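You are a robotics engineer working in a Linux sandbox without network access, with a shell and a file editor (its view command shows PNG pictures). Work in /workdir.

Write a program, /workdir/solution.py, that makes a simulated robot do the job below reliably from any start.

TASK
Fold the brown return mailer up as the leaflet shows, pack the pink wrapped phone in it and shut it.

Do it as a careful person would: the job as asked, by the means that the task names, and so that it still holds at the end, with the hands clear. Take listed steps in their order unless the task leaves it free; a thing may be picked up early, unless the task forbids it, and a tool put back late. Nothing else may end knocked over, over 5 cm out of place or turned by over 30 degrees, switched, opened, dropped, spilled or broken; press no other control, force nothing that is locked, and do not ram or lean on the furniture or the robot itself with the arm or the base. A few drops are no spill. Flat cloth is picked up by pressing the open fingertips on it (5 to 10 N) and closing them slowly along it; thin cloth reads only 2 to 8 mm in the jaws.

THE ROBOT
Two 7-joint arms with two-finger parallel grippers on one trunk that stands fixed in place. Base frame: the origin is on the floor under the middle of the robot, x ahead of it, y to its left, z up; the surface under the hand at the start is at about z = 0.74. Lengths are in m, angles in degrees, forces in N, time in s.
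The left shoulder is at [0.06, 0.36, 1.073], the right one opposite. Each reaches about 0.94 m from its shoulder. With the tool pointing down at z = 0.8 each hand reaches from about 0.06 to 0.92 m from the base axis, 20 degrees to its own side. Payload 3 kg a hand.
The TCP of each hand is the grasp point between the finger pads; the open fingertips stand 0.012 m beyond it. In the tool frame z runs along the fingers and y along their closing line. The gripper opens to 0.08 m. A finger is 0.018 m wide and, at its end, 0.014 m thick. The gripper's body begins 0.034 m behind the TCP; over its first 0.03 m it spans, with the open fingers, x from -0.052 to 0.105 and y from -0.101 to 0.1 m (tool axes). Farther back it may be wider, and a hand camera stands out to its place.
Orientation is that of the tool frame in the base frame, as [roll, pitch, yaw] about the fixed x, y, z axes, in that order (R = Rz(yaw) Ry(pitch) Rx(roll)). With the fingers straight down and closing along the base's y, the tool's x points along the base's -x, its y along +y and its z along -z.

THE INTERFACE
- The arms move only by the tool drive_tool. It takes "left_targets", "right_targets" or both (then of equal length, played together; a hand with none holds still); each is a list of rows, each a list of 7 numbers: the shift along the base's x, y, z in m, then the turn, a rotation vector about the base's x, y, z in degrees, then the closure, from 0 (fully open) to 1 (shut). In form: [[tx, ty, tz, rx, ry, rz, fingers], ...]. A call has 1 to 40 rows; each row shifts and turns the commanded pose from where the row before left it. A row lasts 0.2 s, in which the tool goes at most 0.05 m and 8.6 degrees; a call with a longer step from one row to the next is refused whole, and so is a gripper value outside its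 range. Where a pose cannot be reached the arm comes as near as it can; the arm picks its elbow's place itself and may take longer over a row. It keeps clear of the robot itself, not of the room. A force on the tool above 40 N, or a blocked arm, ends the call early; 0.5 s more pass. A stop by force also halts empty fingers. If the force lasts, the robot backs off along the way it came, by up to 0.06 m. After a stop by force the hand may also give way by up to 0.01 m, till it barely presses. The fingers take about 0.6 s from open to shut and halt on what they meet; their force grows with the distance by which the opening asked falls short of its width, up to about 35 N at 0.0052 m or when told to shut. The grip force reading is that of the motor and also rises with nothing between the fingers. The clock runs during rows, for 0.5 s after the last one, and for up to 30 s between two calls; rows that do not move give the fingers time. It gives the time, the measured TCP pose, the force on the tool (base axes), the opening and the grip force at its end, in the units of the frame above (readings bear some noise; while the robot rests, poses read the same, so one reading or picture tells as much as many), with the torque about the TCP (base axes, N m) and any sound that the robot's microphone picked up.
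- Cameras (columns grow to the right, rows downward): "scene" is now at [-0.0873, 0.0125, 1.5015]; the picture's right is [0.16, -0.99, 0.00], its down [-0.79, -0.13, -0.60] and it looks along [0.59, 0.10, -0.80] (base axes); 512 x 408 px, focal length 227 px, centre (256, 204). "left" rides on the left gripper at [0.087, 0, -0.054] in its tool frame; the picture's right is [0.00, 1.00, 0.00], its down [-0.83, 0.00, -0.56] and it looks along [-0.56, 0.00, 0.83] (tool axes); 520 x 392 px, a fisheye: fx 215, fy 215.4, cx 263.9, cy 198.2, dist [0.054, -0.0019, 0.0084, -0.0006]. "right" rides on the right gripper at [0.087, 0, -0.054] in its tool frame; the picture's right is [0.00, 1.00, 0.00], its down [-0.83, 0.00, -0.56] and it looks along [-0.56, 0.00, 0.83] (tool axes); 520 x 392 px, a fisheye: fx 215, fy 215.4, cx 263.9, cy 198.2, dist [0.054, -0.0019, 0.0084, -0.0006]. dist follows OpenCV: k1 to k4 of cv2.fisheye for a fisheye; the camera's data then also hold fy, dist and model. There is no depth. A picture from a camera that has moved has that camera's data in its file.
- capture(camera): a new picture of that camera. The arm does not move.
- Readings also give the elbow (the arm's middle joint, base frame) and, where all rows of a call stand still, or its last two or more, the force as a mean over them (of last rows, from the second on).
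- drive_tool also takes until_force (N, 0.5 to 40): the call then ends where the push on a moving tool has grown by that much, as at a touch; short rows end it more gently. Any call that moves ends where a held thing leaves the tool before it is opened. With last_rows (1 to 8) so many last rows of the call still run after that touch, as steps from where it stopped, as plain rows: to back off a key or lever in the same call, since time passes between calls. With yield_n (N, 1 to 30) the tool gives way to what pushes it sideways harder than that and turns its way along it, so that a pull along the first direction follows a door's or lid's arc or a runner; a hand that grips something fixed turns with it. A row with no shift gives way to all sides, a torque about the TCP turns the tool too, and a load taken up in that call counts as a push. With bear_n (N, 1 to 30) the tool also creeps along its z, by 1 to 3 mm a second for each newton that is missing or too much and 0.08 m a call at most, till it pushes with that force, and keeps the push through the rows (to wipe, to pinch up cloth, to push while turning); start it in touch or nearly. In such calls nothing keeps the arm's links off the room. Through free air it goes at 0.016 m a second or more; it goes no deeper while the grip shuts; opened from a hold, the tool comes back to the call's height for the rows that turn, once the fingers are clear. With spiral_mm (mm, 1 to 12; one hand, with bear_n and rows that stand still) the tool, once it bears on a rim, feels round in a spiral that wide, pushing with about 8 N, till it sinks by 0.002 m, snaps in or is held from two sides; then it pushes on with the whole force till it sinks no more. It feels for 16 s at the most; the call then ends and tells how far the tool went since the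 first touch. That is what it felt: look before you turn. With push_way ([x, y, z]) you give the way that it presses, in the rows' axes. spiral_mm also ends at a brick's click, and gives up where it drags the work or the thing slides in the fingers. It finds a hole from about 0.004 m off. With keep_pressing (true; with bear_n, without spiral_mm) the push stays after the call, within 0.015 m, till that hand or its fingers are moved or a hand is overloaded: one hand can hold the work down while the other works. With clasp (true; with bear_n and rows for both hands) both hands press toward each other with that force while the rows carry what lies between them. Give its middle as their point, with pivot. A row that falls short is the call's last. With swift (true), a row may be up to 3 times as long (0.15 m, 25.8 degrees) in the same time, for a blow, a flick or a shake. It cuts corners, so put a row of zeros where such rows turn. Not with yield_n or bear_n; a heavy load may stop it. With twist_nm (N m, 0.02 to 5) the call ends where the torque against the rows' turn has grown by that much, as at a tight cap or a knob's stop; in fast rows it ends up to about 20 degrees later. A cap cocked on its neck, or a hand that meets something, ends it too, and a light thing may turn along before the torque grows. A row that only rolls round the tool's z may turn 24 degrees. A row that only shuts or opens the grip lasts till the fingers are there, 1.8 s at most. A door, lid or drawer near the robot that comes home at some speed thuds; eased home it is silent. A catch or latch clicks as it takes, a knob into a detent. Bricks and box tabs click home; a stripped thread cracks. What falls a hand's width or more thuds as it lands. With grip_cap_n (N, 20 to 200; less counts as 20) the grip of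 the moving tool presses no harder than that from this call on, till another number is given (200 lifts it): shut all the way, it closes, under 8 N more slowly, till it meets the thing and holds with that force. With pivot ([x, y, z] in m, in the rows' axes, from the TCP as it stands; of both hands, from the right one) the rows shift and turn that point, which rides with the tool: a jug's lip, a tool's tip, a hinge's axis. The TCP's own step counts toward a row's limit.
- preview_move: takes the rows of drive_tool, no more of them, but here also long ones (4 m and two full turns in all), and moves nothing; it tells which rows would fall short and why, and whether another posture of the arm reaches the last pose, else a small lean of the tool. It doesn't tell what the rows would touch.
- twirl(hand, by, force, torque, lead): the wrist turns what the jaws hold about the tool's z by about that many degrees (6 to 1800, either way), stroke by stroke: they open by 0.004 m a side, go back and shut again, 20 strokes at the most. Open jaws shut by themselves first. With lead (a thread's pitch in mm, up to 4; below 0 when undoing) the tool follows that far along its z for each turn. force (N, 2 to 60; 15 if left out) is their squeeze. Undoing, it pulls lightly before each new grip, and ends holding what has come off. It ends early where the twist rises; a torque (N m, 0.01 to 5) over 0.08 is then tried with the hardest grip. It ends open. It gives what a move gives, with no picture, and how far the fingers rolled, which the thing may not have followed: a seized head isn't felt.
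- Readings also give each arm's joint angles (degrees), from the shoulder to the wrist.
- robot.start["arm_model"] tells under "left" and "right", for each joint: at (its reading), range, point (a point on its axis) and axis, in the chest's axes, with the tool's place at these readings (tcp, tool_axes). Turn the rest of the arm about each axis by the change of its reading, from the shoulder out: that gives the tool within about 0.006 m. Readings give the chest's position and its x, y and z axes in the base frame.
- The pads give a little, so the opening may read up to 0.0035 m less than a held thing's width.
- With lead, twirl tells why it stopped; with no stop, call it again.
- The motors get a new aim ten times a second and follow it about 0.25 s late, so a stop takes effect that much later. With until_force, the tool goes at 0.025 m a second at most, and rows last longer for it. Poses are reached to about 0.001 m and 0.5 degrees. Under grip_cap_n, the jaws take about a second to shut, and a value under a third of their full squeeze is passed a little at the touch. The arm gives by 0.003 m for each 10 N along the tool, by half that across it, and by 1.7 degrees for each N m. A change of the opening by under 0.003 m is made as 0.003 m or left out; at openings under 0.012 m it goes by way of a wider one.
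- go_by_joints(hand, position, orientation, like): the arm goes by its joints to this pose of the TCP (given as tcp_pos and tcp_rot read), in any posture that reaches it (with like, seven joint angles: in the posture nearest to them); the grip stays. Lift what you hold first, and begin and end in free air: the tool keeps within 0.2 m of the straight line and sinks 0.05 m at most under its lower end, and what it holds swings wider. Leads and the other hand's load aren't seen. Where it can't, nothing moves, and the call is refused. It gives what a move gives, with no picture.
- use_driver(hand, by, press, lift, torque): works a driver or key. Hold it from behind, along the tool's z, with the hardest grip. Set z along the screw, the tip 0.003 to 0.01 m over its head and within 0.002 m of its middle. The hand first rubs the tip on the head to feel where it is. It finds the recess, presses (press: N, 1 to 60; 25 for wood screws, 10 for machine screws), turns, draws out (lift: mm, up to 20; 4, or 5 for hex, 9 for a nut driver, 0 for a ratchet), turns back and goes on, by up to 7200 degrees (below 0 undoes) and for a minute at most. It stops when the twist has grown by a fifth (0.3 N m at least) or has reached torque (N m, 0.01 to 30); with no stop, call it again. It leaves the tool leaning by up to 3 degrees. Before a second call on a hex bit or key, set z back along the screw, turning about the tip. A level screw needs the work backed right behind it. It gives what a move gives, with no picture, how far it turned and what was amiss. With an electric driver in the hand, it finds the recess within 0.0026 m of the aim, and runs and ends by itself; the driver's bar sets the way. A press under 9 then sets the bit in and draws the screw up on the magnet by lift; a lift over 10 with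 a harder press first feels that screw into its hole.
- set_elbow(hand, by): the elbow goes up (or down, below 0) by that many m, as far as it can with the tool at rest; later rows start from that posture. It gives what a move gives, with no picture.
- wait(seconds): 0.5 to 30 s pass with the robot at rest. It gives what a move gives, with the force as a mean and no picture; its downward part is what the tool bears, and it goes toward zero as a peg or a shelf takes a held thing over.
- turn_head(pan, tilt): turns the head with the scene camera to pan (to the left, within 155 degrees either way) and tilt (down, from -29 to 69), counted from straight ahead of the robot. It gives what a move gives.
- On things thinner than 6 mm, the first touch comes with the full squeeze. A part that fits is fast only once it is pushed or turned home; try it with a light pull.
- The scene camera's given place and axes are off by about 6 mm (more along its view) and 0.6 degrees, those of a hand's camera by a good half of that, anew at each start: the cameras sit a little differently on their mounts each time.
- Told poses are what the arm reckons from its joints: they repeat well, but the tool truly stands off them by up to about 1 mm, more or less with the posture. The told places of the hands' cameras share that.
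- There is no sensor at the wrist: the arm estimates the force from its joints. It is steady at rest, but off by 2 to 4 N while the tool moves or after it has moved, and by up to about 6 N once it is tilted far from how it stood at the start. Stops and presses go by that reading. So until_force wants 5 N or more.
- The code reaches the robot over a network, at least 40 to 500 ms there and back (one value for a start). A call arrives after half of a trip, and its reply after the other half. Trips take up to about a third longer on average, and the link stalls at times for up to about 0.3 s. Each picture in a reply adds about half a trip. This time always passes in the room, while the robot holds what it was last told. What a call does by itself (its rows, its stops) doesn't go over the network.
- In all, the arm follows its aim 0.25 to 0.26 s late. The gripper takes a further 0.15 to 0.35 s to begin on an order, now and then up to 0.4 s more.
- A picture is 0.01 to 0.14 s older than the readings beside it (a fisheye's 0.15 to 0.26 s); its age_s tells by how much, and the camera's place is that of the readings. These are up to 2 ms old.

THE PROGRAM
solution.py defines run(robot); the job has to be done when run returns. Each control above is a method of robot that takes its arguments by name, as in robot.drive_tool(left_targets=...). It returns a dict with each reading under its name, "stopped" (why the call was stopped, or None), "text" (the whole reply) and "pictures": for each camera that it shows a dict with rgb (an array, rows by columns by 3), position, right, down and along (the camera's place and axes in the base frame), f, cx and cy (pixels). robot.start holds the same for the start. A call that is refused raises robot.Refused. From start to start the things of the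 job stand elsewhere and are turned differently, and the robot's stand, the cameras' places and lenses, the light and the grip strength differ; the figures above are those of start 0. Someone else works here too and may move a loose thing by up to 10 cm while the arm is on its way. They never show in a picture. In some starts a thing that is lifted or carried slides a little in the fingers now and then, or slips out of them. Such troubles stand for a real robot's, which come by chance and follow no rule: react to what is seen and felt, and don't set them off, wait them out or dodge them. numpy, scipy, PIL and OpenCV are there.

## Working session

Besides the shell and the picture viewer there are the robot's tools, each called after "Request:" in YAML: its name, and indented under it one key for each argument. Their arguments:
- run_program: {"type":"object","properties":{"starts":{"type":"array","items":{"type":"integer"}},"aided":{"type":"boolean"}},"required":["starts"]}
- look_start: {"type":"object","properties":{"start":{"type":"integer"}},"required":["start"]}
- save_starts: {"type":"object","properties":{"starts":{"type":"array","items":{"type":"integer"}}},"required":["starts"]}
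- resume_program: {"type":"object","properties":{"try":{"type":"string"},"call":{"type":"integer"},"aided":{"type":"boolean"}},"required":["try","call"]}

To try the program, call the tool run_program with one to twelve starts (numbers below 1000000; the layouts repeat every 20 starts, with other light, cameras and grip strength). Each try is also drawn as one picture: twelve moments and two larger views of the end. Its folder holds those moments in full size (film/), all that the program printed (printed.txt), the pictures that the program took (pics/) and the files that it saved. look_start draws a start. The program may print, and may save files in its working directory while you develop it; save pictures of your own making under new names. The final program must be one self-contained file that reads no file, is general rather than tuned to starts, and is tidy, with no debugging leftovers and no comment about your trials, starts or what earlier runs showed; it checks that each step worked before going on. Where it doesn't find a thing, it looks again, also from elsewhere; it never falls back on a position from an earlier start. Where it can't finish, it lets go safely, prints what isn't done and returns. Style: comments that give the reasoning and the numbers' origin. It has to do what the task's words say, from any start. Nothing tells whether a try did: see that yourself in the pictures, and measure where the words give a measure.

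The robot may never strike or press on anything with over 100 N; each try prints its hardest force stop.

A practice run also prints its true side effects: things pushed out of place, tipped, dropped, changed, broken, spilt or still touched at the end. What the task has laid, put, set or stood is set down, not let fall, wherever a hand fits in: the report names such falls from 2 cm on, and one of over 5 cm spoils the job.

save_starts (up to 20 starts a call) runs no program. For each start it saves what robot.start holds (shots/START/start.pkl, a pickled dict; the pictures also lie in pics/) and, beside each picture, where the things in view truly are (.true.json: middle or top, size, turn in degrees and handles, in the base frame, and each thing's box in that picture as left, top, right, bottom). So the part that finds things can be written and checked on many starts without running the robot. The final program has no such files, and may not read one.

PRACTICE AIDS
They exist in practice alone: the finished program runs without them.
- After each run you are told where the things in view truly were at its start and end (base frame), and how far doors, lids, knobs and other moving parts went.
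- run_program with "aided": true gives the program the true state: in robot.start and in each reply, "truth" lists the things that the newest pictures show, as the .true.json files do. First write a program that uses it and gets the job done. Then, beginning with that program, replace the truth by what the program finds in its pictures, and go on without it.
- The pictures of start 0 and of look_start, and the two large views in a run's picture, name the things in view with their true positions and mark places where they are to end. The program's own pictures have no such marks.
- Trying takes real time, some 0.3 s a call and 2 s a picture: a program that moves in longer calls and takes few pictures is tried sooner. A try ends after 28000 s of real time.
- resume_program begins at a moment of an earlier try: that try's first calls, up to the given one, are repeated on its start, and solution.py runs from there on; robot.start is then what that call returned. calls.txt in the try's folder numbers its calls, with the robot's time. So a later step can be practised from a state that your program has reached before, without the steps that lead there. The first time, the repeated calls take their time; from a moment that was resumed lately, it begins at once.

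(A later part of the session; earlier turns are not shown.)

```bash
cd /workdir; cat src/00_head.py src/10_arms.py
```

```text
"""Fold the return mailer as its leaflet shows, pack the phone in it and shut it.

Order of work: slide the flat blank to a free spot, raise the front and back walls, turn the
blank to face the robot, fold the four ears in, roll both side walls over into their slots, lay
the phone in, crease the lid's wings and tuck flap, and shut the lid.

Lengths are in mm, angles in degrees, forces in N. Most poses are given in the box frame: its
origin lies on the table under the middle of the base panel, x runs along the long side, y toward
the lid, z up. Side +1 is the end at +x, side -1 the other.
"""
from contextlib import suppress
from itertools import zip_longest
from typing import NamedTuple

import cv2
import numpy as np
from scipy import ndimage
from scipy.optimize import least_squares
from scipy.spatial.transform import Rotation

LEFT, RIGHT = "left", "right"
HANDS = (LEFT, RIGHT)
OUTWARD = {LEFT: 1, RIGHT: -1}  # the sign of the base's y on each hand's own side
X, Y, Z = np.eye(3)


class Snag(Exception):
    """A step did not go as it should."""


class OutOfReach(Snag):
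    """An arm came only near a pose."""

    def __init__(self, hands):
        super().__init__("a pose is out of reach")
        self.hands = list(hands)


def sin(degrees):
    return np.sin(np.radians(degrees))


def cos(degrees):
    return np.cos(np.radians(degrees))


def wrap(degrees):
    return (degrees + 180) % 360 - 180


def vec(x, y, z=0.0):
    return np.array([x, y, z], float)


def spin(axis, degrees):
    """The matrix of a turn about a unit axis."""
    return Rotation.from_rotvec(np.asarray(axis, float) * degrees, degrees=True).as_matrix()


def steps(first, last, most):
    """Even values from just after first up to last, no more than most apart."""
    return np.linspace(first, last, max(1, int(np.ceil(abs(last - first) / most))) + 1)[1:]


# ---------------------------------------------------------------------------------------------
# The arms
# ---------------------------------------------------------------------------------------------

TIP = 12.4  # the fingertips stand this far beyond the TCP
HALF_FINGER = 9.0  # half of a finger's width, along the tool's x
FINGER = 14.0  # a finger's thickness, along the closing line
PAD_GIVE = 0.3  # by how much fingertips and card yield to a light touch
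OPEN = 80.0
FAST = 45.0  # mm a row; the robot allows 50
TURN = 8.0  # degrees a row; the robot allows 8.6
SHOULDERS = {hand: vec(60, 360 * OUTWARD[hand], 333) for hand in HANDS}  # z over the table
# How far the elbows swing outward about the line from shoulder to wrist. Each wrist bulges 125 mm
# toward the other arm, and this turns the bulge away.
ELBOWS = {LEFT: 42, RIGHT: 35}
PLAIN_POSTURE = (0, 0, 0, 130, 0, 55, 0)  # joint angles with the elbow up and the hand down


class Pose(NamedTuple):
    """Where a hand is to be, how wide its jaws are (None: as before) and how fast it goes there."""

    p: np.ndarray
    R: np.ndarray
    w: float = None
    speed: float = FAST

    def moved(self, shift):
        return self._replace(p=self.p + shift)

    def at_least(self, height):
        return self.moved(Z * max(height - self.p[2], 0))

    def backed(self, distance):
        """Drawn back along the fingers."""
        return self.moved(-distance * self.R[:, 2])

    def turned(self, turn, about=(0, 0, 0)):
        return self._replace(p=about + turn @ (self.p - about), R=turn @ self.R)

    def halfway_to(self, other):
        turn = Rotation.from_matrix(other.R @ self.R.T).as_rotvec()
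        return other._replace(p=(self.p + other.p) / 2, R=Rotation.from_rotvec(turn / 2).as_matrix() @ self.R)

    def away_from(self, other):
        """A degree counts as 2 mm."""
        return max(np.linalg.norm(self.p - other.p), 2 * np.degrees(Rotation.from_matrix(self.R @ other.R.T).magnitude()))

    def jaws(self, width):
        return self._replace(w=width)

    def slow(self, speed):
        return self._replace(speed=speed)


class Leg(NamedTuple):
    step: np.ndarray
    count: int
    end: Pose


def leaning(toward, degrees, camera):
    """A hand whose wrist leans that far toward a level direction, its camera on the given side."""
    z = -Z * cos(degrees) - np.asarray(toward) * sin(degrees)
    x = camera - z * (camera @ z)
    x = x / np.linalg.norm(x)
    return np.column_stack([x, np.cross(z, x), z])


def upright(camera):
    return leaning(X, 0, camera)


def touching(point, R, width, corner=0.0):
    """The pose whose fingertips are at point; corner picks their edge along the tool's x."""
    return Pose(point - R @ (corner, 0, TIP), R, width)


def descent(pose, height=22):
    """Down to a pose on the table or the card: the last 7 mm slowly, as the arm lags its aim."""
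    return [pose.moved(Z * height).slow(25), pose.moved(Z * 7).slow(8), pose.slow(2)]


class Arms:
    """Moves the hands through poses that are given in the current frame."""

    def __init__(self, robot):
        self.robot = robot
        self.reply = robot.start
        self.clicks = 0
        self.table = {hand: 740.0 for hand in HANDS}  # as each arm reckons it; set by touch
        self.set_frame(0, 0, 0)
        self.aim = {}
        for hand in HANDS:
            self.aim[hand] = self.reading(hand)

    def set_frame(self, x, y, yaw):
        self.origin, self.axes = vec(x, y), spin(Z, yaw)

    def to_base(self, hand, pose):
        return pose.turned(self.axes).moved(self.origin + Z * self.table[hand])

    def to_frame(self, hand, pose):
        return pose.moved(-self.origin - Z * self.table[hand]).turned(self.axes.T)

    def reading(self, hand):
        R = Rotation.from_euler("xyz", self.reply[hand + "_tcp_rot"], degrees=True).as_matrix()
        return Pose(np.multiply(self.reply[hand + "_tcp_pos"], 1000), R, self.width(hand))

    def aimed(self, hand):
        return self.to_frame(hand, self.aim[hand]).slow(FAST)

    def actual(self, hand):
        return self.to_frame(hand, self.reading(hand))

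    def width(self, hand):
        return 1000 * self.reply[hand + "_gripper_width"]

    def force(self, hand):
        return self.axes.T @ self.reply[hand + "_ft_force"]

    def resync(self, hand):
        """Rows are relative to the robot's own aim, which a stop sets back to where the hand is."""
        self.aim[hand] = self.reading(hand).jaws(self.aim[hand].w)

    def legs(self, hand, way):
        """For each pose of a way: the step to it as a row would give it, and the rows that it takes."""
        legs, last = [], self.aim[hand]
        for pose in way:
            pose = self.to_base(hand, pose.jaws(last.w) if pose.w is None else pose)
            shift = pose.p - last.p
            turn = Rotation.from_matrix(pose.R @ last.R.T).as_rotvec(degrees=True)
            count = max(np.linalg.norm(shift) / pose.speed, np.linalg.norm(turn) / TURN)
            legs.append(Leg(np.r_[shift / 1000, turn], max(1, int(np.ceil(count - 1e-6))), pose))
            last = pose
        return legs

    def move(self, ways, still=0):
        """Play a list of poses for each hand named, pose for pose in step; then stand still."""
        legs = {hand: self.legs(hand, way) for hand, way in ways.items()}
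        counts = [max(leg.count for leg in pair if leg) for pair in zip_longest(*legs.values())]
        rows = {}
        for hand, own in legs.items():
            rows[hand] = [[*(leg.step / count).tolist(), float(np.clip(1 - leg.end.w / OPEN, 0, 1))]
                          for leg, count in zip(own, counts) for _ in range(count)]
            rows[hand] += [[0.0] * 6 + rows[hand][-1][6:]] * (sum(counts) + still - len(rows[hand]))
        ends = {hand: own[-1].end for hand, own in legs.items()}
        for first in range(0, sum(counts) + still, 40):
            self.take(self.robot.drive_tool(
                **{hand + "_targets": own[first:first + 40] for hand, own in rows.items()}))
            if self.reply["stopped"] or "out of reach" in self.reply["text"]:
                return self.cut_short(ways, ends, still)
        self.aim.update(ends)

    def cut_short(self, ways, ends, still):
        for hand in ways:
            self.aim[hand] = self.reading(hand).jaws(ends[hand].w)
        why = self.reply["stopped"]
        if not why:
            raise OutOfReach(ways)
        # Card that gives way between closing jaws is reported as lost, though nothing was held.
        if "left the tool" not in why or max(np.linalg.norm(ends[hand].p - self.aim[hand].p) for hand in ways) > 15:
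            raise Snag(why)
        self.move({hand: [way[-1].slow(5)] for hand, way in ways.items()}, still)

    def reach(self, targets, within):
        """A move through free air, which an arm that falls short may go on with."""
        for _ in range(3):
            with suppress(OutOfReach):
                self.move({hand: [pose] for hand, pose in targets.items()}, still=2)
            targets = {hand: pose for hand, pose in targets.items() if self.actual(hand).away_from(pose) > within}
            if not targets:
                return
            for hand in targets:
                self.resync(hand)
        raise OutOfReach(targets)

    def take(self, reply):
        self.reply = reply
        self.clicks += "click" in reply["text"]

    def go(self, hand, way, still=0):
        self.move({hand: way}, still)

    def grip(self, hand, width):
        """Two more rows pass, since the jaws begin up to 0.4 s late."""
        self.go(hand, [self.aimed(hand).jaws(width)], still=2)

    def wait(self, seconds):
        self.take(self.robot.wait(seconds=seconds))

    def model(self, hand, angles):
        """By the robot's model of an arm: the tool's pose as mm, and the elbow's swing."""
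        model = self.robot.start["arm_model"][hand]
        joints, tool = np.array(model["point"]), Pose(np.array(model["tcp"]), np.transpose(model["tool_axes"]))
        for index in reversed(range(len(joints))):
            turn, about = spin(model["axis"][index], angles[index] - model["at"][index]), joints[index].copy()
            tool, joints[index:] = tool.turned(turn, about), about + (joints[index:] - about) @ turn.T
        elbow, wrist = joints[3] - joints[0], joints[4] - joints[0]
        aside = np.cross(Z, wrist)
        above = np.cross(wrist, aside) / np.linalg.norm(wrist)
        swing = OUTWARD[hand] * np.degrees(np.arctan2(elbow @ aside, elbow @ above))
        return np.r_[1000 * tool.p, 200 * tool.R.ravel()], swing

    def rolled_over(self, hand):
        """With its first joint turned to the back, an arm cannot swing its elbow inward."""
        first, second = self.reply[hand + "_joint angles"][:2]
        return abs(first) > 90 and second < 0

    def swing_elbow(self, hand, swing, slack):
        """With the hand in free air; in steps of 18 degrees, which keep it within 20 mm of its place."""
        angles = np.array(self.reply[hand + "_joint angles"])
        limits = np.transpose(self.robot.start["arm_model"][hand]["range"]) + [[3], [-3]]
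        tool, now = self.model(hand, angles)
        # From an upper arm that leans back, the shoulder would roll over. Only the left arm may.
        if abs(now - swing) < slack or (hand == RIGHT and angles[1] < 0):
            return
        for goal in steps(now, swing, 18):
            def error(trial):
                there, swung = self.model(hand, trial)
                return np.r_[there - tool, 0.1 * (swung - goal)]  # the swing yields at a joint's end

            like = least_squares(error, np.clip(angles, *limits), bounds=limits, max_nfev=60).x
            if np.abs(like - angles).max() < 4:
                break
            if not self.go_by_joints(hand, self.reading(hand), like):
                break
            angles = like

    def go_by_joints(self, hand, pose, like):
        """To a pose in the base frame. Tells whether the robot found a way."""
        orientation = Rotation.from_matrix(pose.R).as_euler("xyz", degrees=True)
        try:
            self.take(self.robot.go_by_joints(hand=hand, position=(pose.p / 1000).tolist(),
                                              orientation=orientation.tolist(), like=[float(a) for a in like]))
        except self.robot.Refused:
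            return False
        self.resync(hand)
        return True
```

```bash
cd /workdir; cat src/20_card.py src/40_poses.py
```

```text
# ---------------------------------------------------------------------------------------------
# The mailer and the hands as shapes
# ---------------------------------------------------------------------------------------------

# Sizes of the blank, measured in rectified pictures of it. The creases lie at mid thickness.
HALF_CARD = 1.5
HALF_LENGTH = 93.3  # middle of the base to a side wall's crease
HALF_WIDTH = 51.5  # middle of the base to the front or back wall's crease
FRONT_HEIGHT = 44.0
BACK_HEIGHT = 45.0
EAR_CREASE = 90.0
OUTER_HEIGHT, TOP_WIDTH, INNER_HEIGHT = 45.1, 6.8, 41.3  # the three strips of a side wall
SIDE_FLAP = OUTER_HEIGHT + TOP_WIDTH + INNER_HEIGHT
LID_DEPTH = 99.8
WING_CREASE = 82.0
TUCK_DEPTH = 39.0
LID_FLAP = BACK_HEIGHT + LID_DEPTH + TUCK_DEPTH
SIDES = (1, -1)


class Panel(NamedTuple):
    """Its plane has u along its crease and v away from it; way turns the parent's axes to these."""

    parent: str
    crease: tuple
    way: float
    outline: list


def named(part, side):
    return f"{part} {side:+d}"


def mirrored(half):
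    return half + [(-u, v) for u, v in reversed(half)]


def make_panels():
    def strip(half, depth):
        return mirrored([(half, 0), (half, depth)])

    # The blank can rock about its back crease, so base and back wall are each hinged to the table.
    panels = {
        "base": Panel(None, (0, HALF_WIDTH), 180, strip(HALF_LENGTH, 2 * HALF_WIDTH)),
        "front": Panel("base", (0, 2 * HALF_WIDTH), 0, mirrored(
            [(EAR_CREASE, 0), (EAR_CREASE, FRONT_HEIGHT), (11, FRONT_HEIGHT), (7, 37), (2, 34)])),
        "back": Panel(None, (0, HALF_WIDTH), 0, strip(EAR_CREASE, BACK_HEIGHT)),
        "lid": Panel("back", (0, BACK_HEIGHT), 0, strip(WING_CREASE, LID_DEPTH)),
        "tuck": Panel("lid", (0, LID_DEPTH), 0, mirrored(
            [(76, 0), (76, 17), (73, 28), (65, 36), (54, TUCK_DEPTH)])),
    }
    ear = [(1.6, 0), (42.6, 0), (42.6, 22), (28, 46), (1.6, 46)]
    wing = [(1, 0), (93, 0), (81, 34), (42, 34), (20, 23), (8, 13)]
    inner = mirrored([(48, 0), (46, INNER_HEIGHT), (10, INNER_HEIGHT), (9, 46)])
    for s in SIDES:
        outer, top = named("outer", s), named("top", s)
        panels.update({
            outer: Panel("base", (-s * HALF_LENGTH, HALF_WIDTH), 90 * s, strip(51, OUTER_HEIGHT)),
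            top: Panel(outer, (0, OUTER_HEIGHT), 0, strip(50, TOP_WIDTH)),
            named("inner", s): Panel(top, (0, TOP_WIDTH), 0, inner),
            named("front ear", s): Panel("front", (-s * EAR_CREASE, 0), 90 * s, [(s * u, v) for u, v in ear]),
            named("back ear", s): Panel("back", (s * EAR_CREASE, 0), -90 * s, [(-s * u, v) for u, v in ear]),
            named("wing", s): Panel("lid", (s * WING_CREASE, 0), -90 * s, [(-s * u, v) for u, v in wing]),
        })
    return panels


PANELS = make_panels()
CREASES = list(PANELS)  # each goes by the name of the panel that it turns


def lineage(name):
    return [name] + lineage(PANELS[name].parent) if name else []


def rim_samples(spacing=5.0):
    """Points along every outline: their panel, place and tangent, and the panel's creases."""
    owner, place, tangent = [], [], []
    for index, panel in enumerate(PANELS.values()):
        corners = np.array([vec(u, v) for u, v in panel.outline])
        for a, b in zip(corners, np.roll(corners, -1, axis=0)):
            count = int(np.ceil(np.linalg.norm(b - a) / spacing))
            # The corner itself has no one tangent; it serves only for drawing.
            for share in np.r_[0, (np.arange(count) + 0.5) / count]:
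                owner.append(index)
                place.append(a + share * (b - a))
                tangent.append((b - a) / np.linalg.norm(b - a) * (share > 0))
    return np.array(owner), np.array(place), np.array(tangent)


RIM_OWNER, RIM_PLACE, RIM_TANGENT = rim_samples()
RIM_STARTS = np.flatnonzero(np.diff(RIM_OWNER)) + 1
# MOVES[panel, crease]: whether turning the crease carries the panel along.
MOVES = np.array([[crease in lineage(name) for crease in CREASES] for name in PANELS])


def flat_blank(x, y, yaw, z):
    """A state of the mailer: its pose and each crease's angle."""
    return dict(dict.fromkeys(CREASES, 0.0), x=x, y=y, z=z, yaw=yaw)


def panel_frames(state):
    """Origins and axes of all panels in the base frame."""
    frames = {None: (vec(state["x"], state["y"], state["z"] + HALF_CARD), spin(Z, state["yaw"]))}
    for name, panel in PANELS.items():
        origin, axes = frames[panel.parent]
        a, b = panel.way, state[name]
        bend = np.array([[cos(a), -sin(a) * cos(b), sin(a) * sin(b)],
                         [sin(a), cos(a) * cos(b), -cos(a) * sin(b)],
                         [0, sin(b), cos(b)]])
        frames[name] = (origin + axes @ vec(*panel.crease), axes @ bend)
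    origins, axes = zip(*(frames[name] for name in PANELS))
    return np.array(origins), np.array(axes)


def on_panel(state, name, u, v):
    """A point of a panel, in the box frame."""
    origins, axes = panel_frames(dict(state, x=0, y=0, z=0, yaw=0))
    index = list(PANELS).index(name)
    return origins[index] + axes[index] @ vec(u, v)


def rim(state):
    """The rim samples in the base frame, with their tangents and their panels' normals."""
    origins, axes = panel_frames(state)
    own = axes[RIM_OWNER]
    return (origins[RIM_OWNER] + np.einsum("nij,nj->ni", own, RIM_PLACE),
            np.einsum("nij,nj->ni", own, RIM_TANGENT), own[:, :, 2])


def hand_blocks(width):
    """A hand as blocks (low corner, high corner) in its tool frame."""
    half = width / 2
    blocks = [((-32, -102, -100), (32, 102, -44)), ((-22, -102, -44), (22, 102, -34)),  # body
              ((-52, -17, -83), (-26, 17, -42)),  # the box opposite the camera
              ((-50, -50, -270), (50, 50, -100)),  # wrist
              ((-9, half, -6), (9, half + 14, TIP)), ((-9, -half - 14, -6), (9, -half, TIP)),
              ((-11, half + 2, -34), (11, half + 26, -6)), ((-11, -half - 26, -34), (11, -half - 2, -6)),
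              ((30, -18, -80), (105, 18, -44))]  # camera; must stay last
    return np.array(blocks, float)


def block_points(low, high, spacing):
    lines = [np.linspace(a, b, int(np.ceil((b - a) / spacing)) + 1) for a, b in zip(low, high)]
    return np.stack(np.meshgrid(*lines), axis=-1).reshape(-1, 3)


def hand_points(pose):
    return np.vstack([block_points(*block, 35) for block in hand_blocks(pose.w)]) @ pose.R.T + pose.p


def lowest(points, cell=15):
    """Of the points over each cell of the table, the lowest."""
    points = points[np.argsort(points[:, 2])]
    return points[np.unique(np.floor(points[:, :2] / cell), axis=0, return_index=True)[1]]


# ---------------------------------------------------------------------------------------------
# Hand poses for the folds, in the box frame
# ---------------------------------------------------------------------------------------------

LID_CREASE = vec(0, HALF_WIDTH + 0.8, HALF_CARD + BACK_HEIGHT)  # with the back wall at 89 degrees
RIDGE = HALF_CARD + OUTER_HEIGHT  # height of a side wall's upper creases
TRAVEL = 220.0  # at this height the fingertips pass 20 mm over the upright lid and its tuck flap


def outer_face(crease, flat, fold, angle, radius):
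    """A point on the outer face of a flap that has turned by angle from flat toward fold."""
    return (crease + radius * (flat * cos(angle) + fold * sin(angle))
            + HALF_CARD * (flat * sin(angle) - fold * cos(angle)))


def beside(point, outward, lean, width):
    """Both fingers side by side along a crease, their inner lower edge at point."""
    return touching(point, leaning(outward, lean, outward), width, -HALF_FINGER)


def one_finger(point, R, width, which, back=False, corner=0.0):
    """The finger that lies toward which has the end of its pad, or of its back, at point."""
    line = R[:, 1] * np.sign(R[:, 1] @ which)
    return touching(point - line * (width / 2 + FINGER * back), R, width, corner)


def holding(x, y, toward, lean, width):
    """Open fingertips that pin the flat card. 7 mm of overtravel make about 18 N."""
    return touching(vec(x, y, 2 * HALF_CARD - 7), leaning(toward, lean, toward), width, HALF_FINGER)


def pinning(pose, height=22):
    """The arm is stiffer at the first touch than at rest, so the overtravel is slow."""
    return [pose.moved(Z * (height + 9)), pose.moved(Z * 11).slow(8), pose.slow(1.3)]


def sweeping(crease, outward, length, angle, lean, inset, width):
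    """Fingers that fold a flap: first its edge rides up their face, then they ride on the flap."""
    if angle + lean < 90:
        point = outer_face(crease, outward, Z, angle, length) - inset * (outward * sin(lean) + Z * cos(lean))
    else:
        point = outer_face(crease, outward, Z, angle, length - inset)
    return beside(point, outward, lean, width)


def at_edge(point, outward, camera, width, lean):
    """The outer finger's pad at an edge of flat card. The lean lifts the other finger over it."""
    return one_finger(point, leaning(outward, lean, camera), width, outward)


# The blank can be clasped by its tuck and front edges or by the ends of its side flaps, in each
# case beside the notch or the tabs.
CLASPS = [[(vec(x, HALF_WIDTH + LID_FLAP), Y), (vec(x, -HALF_WIDTH - FRONT_HEIGHT), -Y)] for x in (-36, 36)]
CLASPS.append([(vec(side * (HALF_LENGTH + SIDE_FLAP), 27), side * X) for side in SIDES])


def clasping(clasp, yaw, gap, height, lean):
    """Both hands at opposite edges of the flat blank, turned the way that suits their last joints."""
    edges = sorted(clasp, key=lambda edge: -(spin(Z, yaw) @ edge[1])[1])
    return {hand: at_edge(edge + outward * gap + Z * height, outward, np.cross(outward, Z), 60, lean)
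            for hand, (edge, outward) in zip(HANDS, edges)}


# Gap, height and lean in a clasp. Pressed with about 8 N, the edges cling to the pads and rise with
# them; the pads then lean, so that an edge that creeps goes up them and not off their ends.
CLASP_OPEN, CLASP_TIGHT, CLASP_RAISED = (8, 0.9, 3.2), (-2.2, 0.9, 3.2), (-4.8, 14, 13)


def prising(angle, push):
    """A pad pushed against the front edge, lifting base and front wall about the back crease."""
    radius = 2 * HALF_WIDTH + FRONT_HEIGHT - push
    return at_edge(vec(25, HALF_WIDTH - radius * cos(angle), 0.8 + radius * sin(angle)), -Y, -X, 46, 4)


# The hands work off the middle, so that the blocks on their bodies pass each other.
FRONT_CREASE = vec(-22, 1 - HALF_WIDTH, HALF_CARD)
BACK_CREASE = vec(-15, HALF_WIDTH, HALF_CARD)


def on_front(angle):
    # Over 26 degrees of lean the camera would meet the table, until the wall has risen.
    return sweeping(FRONT_CREASE, -Y, FRONT_HEIGHT, angle, np.interp(angle, (22, 60, 100, 140), (26, 35, 35, 26)),
                    np.interp(angle, (22, 45, 130), (7, 6, 11)), 70)


def on_back(angle, radius=None):
    """The back wall is raised by way of the lid, which stays in line with it."""
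    inset = np.interp(angle, (45, 85, 135), (9, 14, 90)) if radius is None else LID_FLAP - radius
    return sweeping(BACK_CREASE, Y, LID_FLAP, angle, np.interp(angle, (10, 30, 90, 135), (26, 45, 48, 25)),
                    inset, 70)


BACK_HOLD = holding(-160, 0, -X, 22, 72)  # on the near side flap, out of the way of the falling lid


def at_ear(side, wall, out, inward, wall_angle):
    """Shut fingers, laid nearly level to pass under the lid's wing. wall is -1 for the front.

    Their pushing edge is out from the ear's crease along x and inward from it along y.
    """
    height = 23 + HALF_FINGER * sin(58)
    crease = HALF_WIDTH + height / np.tan(np.radians(wall_angle))
    point = vec(side * (EAR_CREASE + out), wall * (crease - inward + FINGER), height)
    return touching(point, leaning(side * X, 58, Z), 0, HALF_FINGER)


def past_ear(side, wall, out, inward):
    """One finger of the open hand, thin enough to press an ear almost flat on its wall."""
    lean, height = (16, 27) if wall > 0 else (3, 12)  # at the back the hand leans away from the lid
    crease = HALF_WIDTH + 0.15 * height  # the walls stand at about 81 degrees by then
    point = vec(side * (EAR_CREASE + out), wall * (crease - inward), height)
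    return one_finger(point, leaning(-Y, lean, -Y), OPEN, -side * X, back=True, corner=-HALF_FINGER * wall)


def ear_hold(side):
    return holding(-100 * side, 0, -Y, 8, 76)


def on_front_wall(x, lean, height, width):
    """Jaws astride the standing front wall, which they will hold at 88 degrees."""
    outward = np.sign(x) * X
    return touching(vec(x, -HALF_WIDTH - 0.7, height), spin(X, 2) @ leaning(outward, lean, outward), width)


STEADYING = on_front_wall(-58, 36, 31, 44)  # leans out of the way of the hand with the phone
LEADING = on_front_wall(-30, 4, 31, 36)  # beside the notch; the inner finger stays over the phone


def under_side(side, angle):
    return sweeping(vec(side * HALF_LENGTH, -22, HALF_CARD), side * X, SIDE_FLAP, angle,
                    np.interp(angle, (10, 35), (26, 35)), np.interp(angle, (10, 30), (11, 12)), 0)


def raising_side(side, angle):
    """The back of the inner finger bears 10 mm under the side flap's edge."""
    outward, lean = side * X, np.interp(angle, (20, 50, 80), (15, 12, 0))
    edge = outer_face(vec(side * HALF_LENGTH, 0, HALF_CARD), outward, Z, angle, SIDE_FLAP)
    point = edge - 10 * (outward * sin(lean) + Z * cos(lean))
    return one_finger(point, leaning(outward, lean, -Y), 44, -outward, back=True)


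def rolling_side(side, angle):
    """The same finger lays the flap's upper part over the ears."""
    radius = TOP_WIDTH + np.interp(angle, (50, 90), (32, 41))
    point = outer_face(vec(side * HALF_LENGTH, 0, RIDGE), Z, -side * X, angle, radius)
    return one_finger(point, upright(-Y), 44, -side * X, back=True)


def astride_side(side, x, height, width):
    """Jaws astride the side wall, the inner finger's pad at x."""
    return one_finger(vec(side * x, 0, height), upright(-Y), width, -side * X)


def on_lid_top(side, lid, width, above=0):
    """Jaws over the flat tuck flap, down to the lid, at the end whose wing is to be folded."""
    pose = touching(LID_CREASE + vec(55 * side, 0, LID_DEPTH - 2 + above), leaning(-side * X, 4, -side * X), width)
    return pose.turned(spin(X, lid), LID_CREASE)


def at_wing(side, point, width, back=False):
    """The hand comes in nearly level from the side, astride the upright lid's edge."""
    return one_finger(LID_CREASE + point + Z * 70.5, leaning(side * X, 70, -Z), width, -Y, back, -HALF_FINGER)


def folding_wing(side, angle, radius, width=50):
    """The front finger pushes the wing round with its back, and past 90 degrees with its pad."""
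    return at_wing(side, outer_face(side * WING_CREASE * X, side * X, -Y, angle, radius), width, angle <= 90)


def folding_tuck(side, angle, radius):
    """As for a wing, from above, by the hand that is not at that side's wing."""
    point = outer_face(LID_CREASE + vec(25 * side, 0, LID_DEPTH), Z, -Y, angle, radius)
    return one_finger(point, upright(-side * X), 50, -Y, angle <= 90)


def drawing_lid(lid, tuck, gap=-1.5):
    """Fingertips on the bent tuck flap, 8 mm past its crease, draw the lid forward and down."""
    R = leaning(-Y, np.clip(lid - 35, 0, 28), -Y)
    up, back = spin(X, lid) @ Z, spin(X, lid) @ Y
    normal = spin(X, lid + tuck) @ Y
    point = outer_face(LID_CREASE + LID_DEPTH * up, up, -back, tuck, 8)
    return touching(point + normal * (gap + HALF_FINGER * abs(R[:, 0] @ normal)), R, 60)


def before_tuck(point):
    return beside(point, -Y, 28, 60)


def on_tuck(opening, angle, radius=29):
    """The fingers on the tuck flap, bent by angle, of a lid that stands that far open."""
    along, down = spin(X, 90 - opening) @ Z, -spin(X, 90 - opening) @ Y
    return before_tuck(outer_face(LID_CREASE + LID_DEPTH * along, along, down, angle, radius))


def hooking(hand, opening, lean=36, width=59):
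    """One finger behind the back wall, the other on the lid, so that the pushes balance."""
    reach = width * cos(lean) - 1.2
    point = LID_CREASE + vec(0, -reach, reach * np.tan(np.radians(opening)) + HALF_CARD / cos(opening))
    return one_finger(point, leaning(Y, lean, -OUTWARD[hand] * X), width, -Y)


def on_phone(phone, camera, width=OPEN, height=10):
    """Jaws across the phone; 10 mm off its middle, away from the hand that will steady the box."""
    return touching(phone.middle + 10 * camera + Z * height, upright(camera), width)


def hand_at(side):
    """With the box facing the robot, its +x end lies to the robot's right."""
    return RIGHT if side > 0 else LEFT
```

```bash
cd /workdir; cat src/70_job.py
```

```text
# ---------------------------------------------------------------------------------------------
# The job
# ---------------------------------------------------------------------------------------------

# Card springs back: a crease bent to 124 degrees keeps 62, one held at 149 for 15 s keeps 87.
WALL_PRESS = 153  # the arm gives by the rest
WALL_HOLD_TIME = 15
WING_HOLD_TIME = 17
PHONE_LIFT = 32  # over the trays, and no higher, in case the phone slips
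PACKED = Phone(vec(0, 0, 2 * HALF_CARD), 0)  # 10 mm off the middle, a wing would land on it


def ears_of(side):
    return [named("front ear", side), named("back ear", side)]


def strips_of(side):
    return [named(part, side) for part in ("outer", "top", "inner")]


class Job(Watch):
    def __init__(self, robot):
        super().__init__(robot)
        self.undone = "find the mailer and the phone"
        self.spots = []  # (needs, origin) of the stretches of work still to come
        self.latched = set()  # the sides whose tab was heard to click
        self.pinched = set()  # the sides whose wing was felt flat on the lid

    def run(self):
        self.until("find the mailer and the phone", lambda: self.spots, self.plan, look=False)
        self.until("slide the blank to a free spot", self.in_place, self.slide, tries=9)
        self.until("raise the front wall", lambda: self.box["front"] > 78, self.raise_front)
        self.until("raise the back wall", lambda: self.box["back"] > 78, self.raise_back)
        self.spots.pop(0)
        self.until("turn the box to face the robot", self.in_place, self.turn)
        for side in SIDES:
            self.until("fold the ears in", lambda: min(self.box[ear] for ear in ears_of(side)) > 72,
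                       lambda: self.fold_ears(side))
        for side in SIDES:
            self.until("roll the side walls over", lambda: self.side_done(side), lambda: self.fold_side(side))
        self.until("pack the phone", self.packed, self.pack)
        self.spots.pop(0)
        self.until("bring the box to a spot with room for the lid", self.in_place, self.bring)
        for side in SIDES:
            self.until("fold the lid's wings", lambda: self.wing_done(side), lambda: self.fold_wing(side))
        self.until("shut the lid", self.shut, self.close)

    def until(self, what, done, step, tries=4, look=True):
        """Do a step and look at the result, till it is as it should be."""
        self.undone = what
        for _ in range(tries):
            if done():
                return
            try:
                step()
            except (Snag, self.robot.Refused) as snag:
                print(f"Trying again to {what}: {snag}")
                self.let_go()
            if look:
                self.look()
        if not done():
            raise Snag("it does not work after several tries")

    def let_go(self):
        """Loosen the jaws, draw the fingers straight back and rise, from whatever they were at."""
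        arms = self.arms
        for hand in HANDS:
            for _ in range(2):
                try:
                    arms.resync(hand)
                    if arms.aimed(hand).p[2] < TRAVEL - 5:
                        arms.grip(hand, min(arms.width(hand) + 14, OPEN))
                        back = arms.aimed(hand).backed(55).slow(12)
                        arms.go(hand, [back, back.at_least(TRAVEL).slow(25)])
                    break
                except Snag:
                    continue

    # Getting things into place

    def plan(self):
        self.survey()
        # Where the arms have room on all sides and reach best.
        liked = (wall_needs(), vec(450, 110)), (side_needs(), vec(465, 60)), (lid_needs(), vec(430, 90))
        self.spots = [(needs, self.table.best_spot(needs, place)) for needs, place in liked]

    def goal(self):
        needs, origin = self.spots[0]
        return dict(x=origin[0], y=origin[1], yaw=needs.yaw)

    def in_place(self):
        return apart(self.box, self.goal()) < 15

    def clear_phone(self, way=()):
        """Move the phone if it lies where card or fingers will go, or too far out for an upright
        hand. Tells whether it did."""
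        swept = [BLANK @ spin(Z, yaw).T + vec(x, y) for x, y, yaw in way]
        for needs, origin in self.spots:
            points = needs.points()
            swept.append(points[points[:, 2] < PHONE_HEIGHT + 15] + origin)
        swept = np.vstack(swept)
        gap = self.table.distance_from(swept)[self.table.index(self.phone.outline())].min()
        if gap > 20 and stretch(RIGHT, on_phone(self.phone, X)) < LONGEST + 5:
            return False
        place = plan_parking(self.table, self.phone, swept)
        held = self.pick_phone()
        turn = spin(Z, place.yaw - np.degrees(np.arctan2(held.R[1, 0], held.R[0, 0])))
        self.arms.set_frame(0, 0, 0)
        self.lay_phone([], held.moved(-self.phone.middle).turned(turn).moved(place.middle))
        self.phone = place
        self.believe(self.box)
        return True

    def pick_phone(self):
        """Returns the pose, in the base frame, at which the jaws shut."""
        arms = self.arms
        arms.set_frame(0, 0, 0)
        try:
            for _ in range(4):
                grasp = grasping(self.phone, spin(Z, 235) @ X)  # the camera toward the robot or its right
                self.fly({RIGHT: grasp.moved(Z * 75)})
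                seen = find_phone(self.capture([RIGHT]), self.box["z"])
                if seen is None:
                    self.phone = self.seek_phone()
                    continue
                moved = np.linalg.norm(seen.middle - self.phone.middle) + abs(wrap(2 * (seen.yaw - self.phone.yaw))) / 2
                self.phone = seen
                if moved < 10:
                    break
            else:
                raise Snag("the phone does not stay where it was seen")
            grasp = grasping(self.phone, grasp.R[:, 0])
            arms.go(RIGHT, [grasp.moved(Z * 25).slow(25), grasp.slow(6)])
            if arms.actual(RIGHT).p[2] > grasp.p[2] + 4:
                raise Snag("a finger has come down on the phone")
            arms.grip(RIGHT, 0)
            if not self.holds_phone():
                raise Snag("the phone is not in the jaws")
            arms.go(RIGHT, [grasp.jaws(0).moved(Z * PHONE_LIFT).slow(10)])
            return grasp.jaws(0)
        finally:
            self.believe(self.box)

    def holds_phone(self):
        return abs(self.arms.width(RIGHT) - PHONE_WIDTH) < 8

    def lay_phone(self, way, place):
        """Carry the phone that way to its place; if the arm can't, back to where it lay."""
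        arms = self.arms
        way = [pose.slow(20) for pose in (arms.aimed(RIGHT), *way, place.moved(Z * PHONE_LIFT))]
        try:
            arms.go(RIGHT, way[1:])
        except Snag:
            if self.holds_phone():
                corners = np.array([pose.p for pose in way])
                off = np.linalg.norm(corners - arms.aimed(RIGHT).p, axis=1)
                passed = np.argmin(off[:-1] + off[1:] - np.linalg.norm(np.diff(corners, axis=0), axis=1))
                arms.go(RIGHT, way[passed::-1])
                self.set_phone_down(way[0].moved(-PHONE_LIFT * Z))
            raise
        if not self.holds_phone():
            raise Snag("the phone has slipped out of the jaws")
        self.set_phone_down(place)

    def set_phone_down(self, place):
        arms = self.arms
        arms.go(RIGHT, [place.moved(Z * 8).slow(10), place.slow(3)])
        arms.grip(RIGHT, PHONE_WIDTH + 7)
        arms.go(RIGHT, [arms.aimed(RIGHT).moved(Z * 50).slow(10)])

    def slide(self):
        """Clasp the flat blank between both hands' fingertips and slide it."""
        clasp, first_part, way = plan_slide(self.table, self.box, self.spots[0][1])
        if self.clear_phone(way):
            return
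        yaw = self.box["yaw"]
        wide, tight, low, raised, loose = (clasping(clasp, yaw, *at) for at in
                                           (CLASP_OPEN, CLASP_TIGHT, (-2.8, 6, 7), CLASP_RAISED, (8, 5, 7)))
        self.approach({hand: wide[hand].moved(Z * 70) for hand in HANDS})
        self.arms.move({hand: descent(wide[hand]) for hand in HANDS})
        self.arms.move({hand: [pose[hand].slow(3) for pose in (tight, low, raised)] for hand in HANDS})
        self.carry(raised, first_part, 6, 1.5)
        self.arms.move({hand: [low[hand].slow(4), loose[hand].slow(4), loose[hand].moved(Z * 40)] for hand in HANDS})

    def turn(self):
        """Lead the box by the top of its upright lid."""
        if self.clear_phone():
            return
        top = on_panel(self.box, "tuck", 0, TUCK_DEPTH)
        pinch = Pose(top - 8 * Z, upright(X), 50)
        self.rest([LEFT])
        self.approach({RIGHT: pinch.moved(Z * 45)})
        self.arms.go(RIGHT, [pinch.slow(15)])
        self.arms.grip(RIGHT, 0)
        self.lead(RIGHT, 15)
        self.arms.grip(RIGHT, 50)
        self.arms.go(RIGHT, [self.arms.aimed(RIGHT).moved(Z * 45)])

    def lead(self, hand, lift):
        """Turn the box and slide it to its spot with the hand that holds it, that end off the table."""
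        held, (x, y, yaw) = self.arms.aimed(hand), self.goal().values()
        self.arms.go(hand, [held.moved(Z * lift).slow(5)])
        self.carry({hand: held.moved(Z * lift)}, [(self.box["x"], self.box["y"], yaw), (x, y, yaw)], 10, 6)
        self.arms.go(hand, [held.slow(4)])

    # The front and back walls

    def raise_front(self):
        if apart(self.box, self.goal()) > 35:
            return self.slide()
        if self.clear_phone():
            return
        arms, begun = self.arms, self.box["front"]
        hold, pin = holding(22, 26, Y, 24, 64), holding(22, 82, Y, 24, 64)
        edge, start = prising(0, -6), max(20, begun - 12)
        self.approach({LEFT: pin.moved(Z * 60), RIGHT: edge.moved(Z * 60)})
        self.expect({"front": 87, "base": 10, "back": 0, **{named("front ear", side): -10 for side in SIDES}})
        if begun < 15:
            # No finger gets under flat card. So the front edge is prised up, about the back crease,
            # till that crease keeps a bend that leaves the edge in the air.
            arms.move({LEFT: pinning(pin), RIGHT: descent(edge)})
            arms.go(RIGHT, [prising(0, 0).slow(3), prising(0, 4.3).slow(1.5)]
                    + [prising(angle, 4.3) for angle in (0, 1, 3, *range(6, 43, 4))]
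                    + [prising(*at) for at in ((37, 4.3), (31, 4), (25, 3), (20, 1.5), (17, -1), (17, -12))])
            self.crept(2.5 * Y)
            start, ramp = 24, on_front(20).moved(2.5 * Y)  # the edge lands well up the fingers
            arms.go(RIGHT, descent(ramp.moved(-25 * Y)) + [ramp.slow(8)])
            arms.go(LEFT, [pin.moved(Z * 11).slow(5), pin.moved(Z * 40)] + pinning(hold, 20))
        else:
            arms.go(RIGHT, descent(on_front(start).moved(-25 * Y), 60))
            arms.go(LEFT, pinning(hold, 60))
            arms.go(RIGHT, [on_front(start).slow(8)])
        arms.go(RIGHT, [on_front(angle) for angle in steps(start, WALL_PRESS, 6)])
        arms.wait(WALL_HOLD_TIME)
        arms.go(RIGHT, [on_front(angle) for angle in steps(WALL_PRESS, 70, 7)] + [on_front(70).moved(vec(0, -20, 40))])
        arms.go(LEFT, [hold.moved(Z * 11).slow(5), hold.moved(vec(0, 60, 60))])

    def raise_back(self):
        arms, begun = self.arms, self.box["back"] + self.box["base"]
        start = max(5, begun - (3 if begun < 30 else 10))
        behind = on_back(start).moved(25 * Y)
        self.approach({LEFT: behind.moved(Z * 60), RIGHT: BACK_HOLD.moved(Z * 90)}, right=-10)
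        self.expect({"back": 87, "base": 0, "lid": 0, "tuck": 0, **{named("wing", side): 0 for side in SIDES},
                     **{named("back ear", side): -10 for side in SIDES}})
        arms.move({LEFT: descent(behind), RIGHT: pinning(BACK_HOLD)})
        arms.go(LEFT, [on_back(start).slow(8)] + [on_back(angle) for angle in steps(start, 125, 5)])
        # The fingers slide down to the wall itself, lest the lid's crease give way instead.
        down = zip((128, 131, 134, 137, 140, 143, 147, WALL_PRESS), (96, 84, 72, 60, 48, 38, 35, 35))
        arms.go(LEFT, [on_back(*at) for at in down])
        arms.wait(WALL_HOLD_TIME)
        up = zip(range(148, 81, -6), (36, 38, 42, 48, 56, 66, 78, 92, 108, 126, 146, 165))
        arms.go(LEFT, [on_back(*at) for at in up] + [on_back(80).moved(vec(0, 20, 30))])
        arms.go(RIGHT, [BACK_HOLD.moved(Z * 11).slow(5), BACK_HOLD.moved(vec(-20, 0, 60))])

    # The ears and the side walls

    def fold_ears(self, side):
        if apart(self.box, self.goal()) > 35:
            return self.turn()
        if self.clear_phone():
            return
        arms, worker, holder = self.arms, hand_at(side), hand_at(-side)
        walls = {-1: self.box["front"], 1: self.box["back"]}
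        ears = dict(zip(walls, (self.box[ear] for ear in ears_of(side))))
        hold, aside = ear_hold(side), past_ear(side, -1, 60, 0).moved(vec(0, 35, 100))
        self.approach({worker: aside, holder: hold.moved(Z * 100)}, right=0 if worker == RIGHT else 35)
        self.expect({**dict.fromkeys(ears_of(side), 85), "front": 80, "back": 80})
        arms.go(holder, pinning(hold, 60))
        # Shut fingers sweep an ear round and in, till it keeps about 60 degrees.
        round_and_in = ((33, 10), (28, 28), (17, 43), (0, 46), (-11, 46), (20, 46))
        flat = [wall for wall in walls if ears[wall] < 45]
        if flat:
            clear = at_ear(side, -1, 58, 0, 85).moved(vec(side * 20, -20, 90))
            arms.go(worker, [clear])
            for wall in flat:
                behind = min(0, 46 * sin(ears[wall])) - 16
                arms.go(worker, [at_ear(side, wall, 58, behind, walls[wall]), at_ear(side, wall, 33, behind, walls[wall])]
                        + [at_ear(side, wall, *at, walls[wall]).slow(10) for at in round_and_in]
                        + [at_ear(side, wall, 58, 46, walls[wall])])
            arms.go(worker, [clear, aside])
        # One finger then presses it back almost onto its wall, so that it keeps a right angle.
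        arms.go(worker, [past_ear(side, -1, 34, 20).moved(Z * 40)])
        for wall in walls:
            arms.go(worker, [past_ear(side, wall, 34, 20)]
                    + [past_ear(side, wall, *at).slow(10) for at in ((0, 24), (-18, 25), (-28, 16), (-31, 8))], still=2)
            arms.go(worker, [past_ear(side, wall, *at).slow(12) for at in ((-22, 22), (0, 26), (34, 24))])
        arms.move({worker: [past_ear(side, 1, 64, 44).moved(Z * 100)],
                   holder: [hold.moved(Z * 11).slow(5), hold.moved(Z * 70), hold.moved(vec(-60 * side, -30, 130))]})

    def side_done(self, side):
        return side in self.latched and self.box[named("outer", side)] > 80

    def fold_side(self, side):
        if apart(self.box, self.goal()) > 35:
            return self.turn()
        if self.clear_phone():
            return
        arms, worker, holder = self.arms, hand_at(side), hand_at(-side)
        outward, begun = side * X, self.box[named("outer", side)]
        pinch, ramp = on_front_wall(-56 * side, 27, 27, 48), under_side(side, 16)
        self.approach({holder: pinch.moved(vec(-30 * side, -10, 110)), worker: ramp.moved(40 * outward + 100 * Z)},
                      right=30 if worker == RIGHT else 45)
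        self.expect({**dict.fromkeys(strips_of(side), 90), "front": 88, "back": 88, "lid": 0})
        self.latched.discard(side)
        arms.go(holder, [pinch.moved(Z * 35), pinch.slow(12)])
        arms.grip(holder, 0)
        pinch = pinch.jaws(0)
        if begun < 15:
            # Tipped back by its front wall, the box lifts the side flap off the table; a sloping
            # finger goes under the flap, and the box is set down again.
            arms.go(worker, descent(ramp.moved(25 * outward)))
            tipped = [pinch.turned(spin(X, -angle), vec(0, HALF_WIDTH + 1)) for angle in (0, 3, 8, 14, 20, 26)]
            arms.go(holder, tipped)
            arms.go(worker, [ramp.slow(8)])
            arms.go(holder, tipped[::-1] + [pinch.moved(-1.5 * Z)])
            arms.go(worker, [under_side(side, angle) for angle in (19, *range(24, 66, 5), 58, 50, 42, 34)]
                    + [under_side(side, 34).moved(30 * outward + 10 * Z)])
        if not self.latched:
            self.straighten_back(side)
        self.roll_over(side)
        arms.grip(holder, 40)
        arms.go(holder, [arms.aimed(holder).backed(45).slow(15)])

    def straighten_back(self, side):
        """The ears have pushed the back wall out; a push on the lid brings it upright again."""
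        hand = hand_at(side)

        def behind_lid(y, z):
            return touching(vec(60 * side, y + FINGER + HALF_CARD, z), leaning(side * X, 10, side * X), 0)

        self.arms.go(hand, [self.arms.aimed(hand).at_least(TRAVEL), behind_lid(135, 205), behind_lid(135, 162),
                            behind_lid(38, 162).slow(15)], still=1)
        self.arms.go(hand, [behind_lid(75, 162), behind_lid(75, 205), behind_lid(0, 205).moved(side * 140 * X)])

    def roll_over(self, side):
        arms, hand, clicks = self.arms, hand_at(side), self.arms.clicks
        first = raising_side(side, 26)
        arms.go(hand, [first.moved(vec(30 * side, 0, 40)), first.moved(side * 15 * X)])
        arms.go(hand, [raising_side(side, angle) for angle in (26, *steps(26, 90, 6))]
                + [rolling_side(side, angle) for angle in range(10, 91, 10)])
        # Astride the wall, the inner finger takes the inner strip down and draws it to the wall.
        arms.go(hand, [astride_side(side, 59, 38, 44).slow(5), astride_side(side, 61, 26, 36).slow(5)])
        for x, height in ((66, 18), (70.5, 13.5), (75, 10.5), (79, 8.5)):
            arms.go(hand, [astride_side(side, x, height, 95.5 - x).slow(4)], still=1)
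        # The tab takes its slot only within a millimetre, so the jaws narrow by halves of one.
        for width in np.arange(11.5, 8.4, -0.5):
            if arms.clicks > clicks:
                break
            arms.go(hand, [astride_side(side, 90.2 - 8, 12, 16)], still=1)
            arms.go(hand, [astride_side(side, 90.2 - width / 2, height, width) for height in (12, 12, 12, 10, 8)], still=1)
        arms.grip(hand, 26)
        arms.go(hand, [arms.aimed(hand).moved(Z * 58).slow(10)])
        # A press of about 20 N on the ridge seats the tab.
        ridge = touching(vec(96 * side, -8, RIDGE + HALF_CARD), upright(-Y), 0)
        arms.go(hand, [ridge.moved(Z * 14)], still=3)
        arms.go(hand, [ridge.moved(Z * 2).slow(6), ridge.moved(-8.5 * Z).slow(1.5)], still=1)
        arms.go(hand, [ridge.moved(Z * 22), ridge.moved(vec(80 * side, 0, 80))])
        if arms.clicks > clicks:
            self.latched.add(side)
            self.loose -= set(strips_of(side)[1:])

    # The phone and the lid

    def phone_offset(self):
        return self.arms.axes.T @ (self.phone.middle - self.arms.origin)

    def packed(self):
        """From aside the walls hide part of the phone, so that it seems up to 30 mm off."""
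        return (np.abs(self.phone_offset()[:2]) < (45, 28)).all()

    def take_front_wall(self, pose):
        self.approach({LEFT: pose.moved(Z * 70)})
        self.arms.go(LEFT, [pose.moved(Z * 35), pose.slow(12)])
        self.arms.grip(LEFT, 0)

    def pack(self):
        if self.clear_phone():
            return
        arms = self.arms
        self.take_front_wall(STEADYING)
        self.pick_phone()
        # The hand is wider than the box: it comes in over the front wall and pushes the lid back.
        self.expect({"lid": -30})
        place = on_phone(PACKED, X, 0)
        x, y, _ = arms.aimed(RIGHT).p
        way = [(230, y, 29)] * int(x < 220 and y > 0) + [(230, -105, 29), (5, -105, 29), (5, -105, 47), (5, 0, 47)]
        self.lay_phone([place.moved(point) for point in way], place)
        self.centre_phone(place)
        arms.go(RIGHT, [place.jaws(None).moved(at).slow(15) for at in (vec(0, -60, 70), vec(120, -80, 120))])
        arms.grip(LEFT, 36)
        # The hand straightens as it rises, or its wrist would come too near its shoulder.
        arms.go(LEFT, [on_front_wall(x, lean, height, 36).slow(15) for x, lean, height in ((-60, 28, 58), (-110, 10, 90))])

    def centre_phone(self, place):
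        """It may have slid in the jaws. They never come nearer to the other hand than at place."""
        for _ in range(2):
            seen = find_phone(self.capture([RIGHT]), self.box["z"] + 2 * HALF_CARD)
            self.phone = seen or self.phone
            off = self.phone_offset()[0]
            if not self.packed() or abs(off) < 5:
                return
            grasp, place = place.moved(X * max(off, 0)), place.moved(X * max(-off, 0))
            self.arms.go(RIGHT, [grasp.jaws(None).moved(Z * 45), grasp.jaws(None).slow(6)])
            self.arms.grip(RIGHT, 0)
            self.arms.go(RIGHT, [grasp.moved(Z * 8).slow(4)])
            self.set_phone_down(place)

    def bring(self):
        """Lead the packed box by its front wall."""
        self.rest([RIGHT])
        self.take_front_wall(LEADING)
        offset = self.phone_offset()
        self.lead(LEFT, 3)
        self.phone = Phone(self.arms.origin + self.arms.axes @ offset, self.box["yaw"])
        self.arms.grip(LEFT, 36)
        self.arms.go(LEFT, [LEADING.jaws(None).moved(Z * 45).slow(15)])

    def wing_done(self, side):
        """The wing is seen nearly edge on, so its angle is only good to 25 degrees."""
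        return side in self.pinched and self.box[named("wing", side)] > 65

    def fold_wing(self, side):
        """One hand holds the lid upright; the other folds the wing round and pinches it flat."""
        if apart(self.box, self.goal()) > 35:
            return self.bring()
        arms, worker, holder = self.arms, hand_at(side), hand_at(-side)
        lid = self.box["back"] + self.box["lid"] - 89
        with_tuck = side == SIDES[-1] and self.box["tuck"] < 45
        behind = folding_wing(side, -20, 24)
        self.approach({holder: on_lid_top(side, lid, 60, 60), worker: behind.moved(vec(110 * side, -30, 40))})
        self.expect({named("wing", side): 100, "lid": -10, **({"tuck": 60} if with_tuck else {})})
        arms.go(holder, [on_lid_top(side, lid, 60).slow(12)])
        arms.grip(holder, 0)
        arms.go(holder, [on_lid_top(side, angle, 0, -0.5) for angle in steps(lid, 0, 4)])
        # The finger's back pushes farther and farther out, so that the other finger clears the lid.
        round_to = [folding_wing(side, angle, np.interp(angle, (30, 50, 60, 90), (24, 27, 29, 40)))
                    for angle in range(-10, 91, 10)]
        arms.go(worker, [behind.moved(side * 40 * X), behind] + round_to
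                + [folding_wing(side, angle, 26) for angle in range(100, 141, 10)] + [folding_wing(side, 145, 28, 30)]
                + [at_wing(side, vec(side * x, -out), width) for x, out, width in ((52, 15, 24), (50, 12, 16))])
        arms.go(worker, [at_wing(side, vec(side * 50, -4.5), 6).jaws(0)], still=3)
        begun = arms.reply["t"]
        if 3 * HALF_CARD < arms.width(worker) < 5 * HALF_CARD:  # two layers of card
            self.pinched.add(side)
        arms.grip(holder, 40)
        arms.go(holder, [on_lid_top(side, 0, 50, 50)])
        if with_tuck:
            self.fold_tuck(side)
        arms.wait(np.clip(WING_HOLD_TIME - (arms.reply["t"] - begun), 0.5, 30))
        # The jaws open wider than the wing is long, or its edge would jam on the pad as that leaves.
        off = [at_wing(side, vec(side * x, -42), 72) for x in (50, 100, 150)]
        arms.go(worker, [off[0].slow(1.5), off[1].slow(12), off[2].moved(Z * 28)])

    def fold_tuck(self, side):
        """While the other hand's pinch on the wing holds the lid."""
        hand, behind = hand_at(-side), folding_tuck(side, -18, 33)
        round_to = [folding_tuck(side, angle, np.interp(angle, (40, 60, 90), (32, 35, 45))) for angle in range(-10, 91, 10)]
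        self.arms.go(hand, [behind.moved(Z * 25), behind] + round_to
                     + [folding_tuck(side, angle, 31) for angle in range(100, 126, 5)], still=2)
        free = folding_tuck(side, 90.5, 31)
        self.arms.go(hand, [folding_tuck(side, angle, 31) for angle in (115, 105, 95)]
                     + [free.moved(Z * 25), free.moved(Z * 70)])

    def shut(self):
        return self.box["back"] + self.box["lid"] > 179

    def close(self):
        # Left to itself the lid springs back to 45 degrees; past 68 its tuck flap is in and holds it.
        if self.box["lid"] > 68:
            return self.press_lid()
        if apart(self.box, self.goal()) > 35 and self.box["lid"] < 10:
            return self.bring()
        arms, pusher, hook = self.arms, RIGHT, LEFT
        lid, tuck = self.box["back"] + self.box["lid"] - 89, self.box["tuck"]
        over = drawing_lid(lid, tuck, 10)
        self.rest([hook])
        if arms.rolled_over(pusher):
            self.start_afresh(pusher)
        self.approach({pusher: over.moved(Z * 50)}, right=-20)
        self.expect({"lid": 91, "tuck": 90, **{named("wing", side): 100 for side in SIDES}})
        arms.go(pusher, [over.slow(10)] + [drawing_lid(angle, tuck).slow(8) for angle in (lid, *steps(lid, 60, 5))])
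        # The other hand takes the lid over; the pusher slides the box some 6 mm back against it.
        grip = hooking(hook, 30).moved(6 * Y)
        arms.go(hook, [grip.moved(vec(-160, 50, 160)), grip.moved(vec(-60, 50, 70)), grip.moved(vec(0, 30, 40)),
                       grip.moved(vec(0, 6, 6)), grip.slow(3)])
        self.crept(6 * Y)
        arms.move({pusher: [arms.aimed(pusher).moved(vec(0, -12, 8)), on_tuck(30, 45, 32)],
                   hook: [hooking(hook, 30).moved(-1.5 * Z).slow(2)]})
        arms.go(pusher, [on_tuck(30, angle) for angle in (55, 65, 75, 85, 95, 102, 108, 112)])
        # The tuck flap, held bent past a right angle, goes in behind the front wall.
        for opening, y, z in ((26, -39, 61), (22, -41, 58), (18, -44, 57), (15, -46.5, 57)):
            arms.move({hook: [hooking(hook, opening).moved(-2 * Z).slow(2)], pusher: [before_tuck(vec(0, y, z)).slow(2)]})
        arms.go(pusher, [before_tuck(vec(0, -60, 60)).slow(5), before_tuck(vec(0, -120, 100))])
        home = hooking(hook, 0, 12, 72)
        arms.go(hook, [hooking(hook, *at).moved(-2.5 * Z).slow(3) for at in ((10, 28, 62), (5, 20, 66), (0, 12, 72))]
                + [home.moved(-4 * Z).slow(2)], still=2)
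        arms.go(hook, [home.moved(vec(0, 3, 10)).slow(3), home.moved(vec(0, 3, 60))])

    def press_lid(self):
        """Straight down, which does not slide the box; 4 mm of overtravel make about 12 N."""
        home = touching(vec(0, -28, RIDGE), upright(X), 24)
        self.rest([LEFT])
        self.approach({RIGHT: home.moved(Z * 90)})
        self.expect({"lid": 91, "tuck": 90})
        self.arms.go(RIGHT, [home.moved(Z * 32), home.moved(-3 * Z).slow(1.5)], still=2)
        self.arms.go(RIGHT, [home.moved(Z * 30).slow(8)])
```

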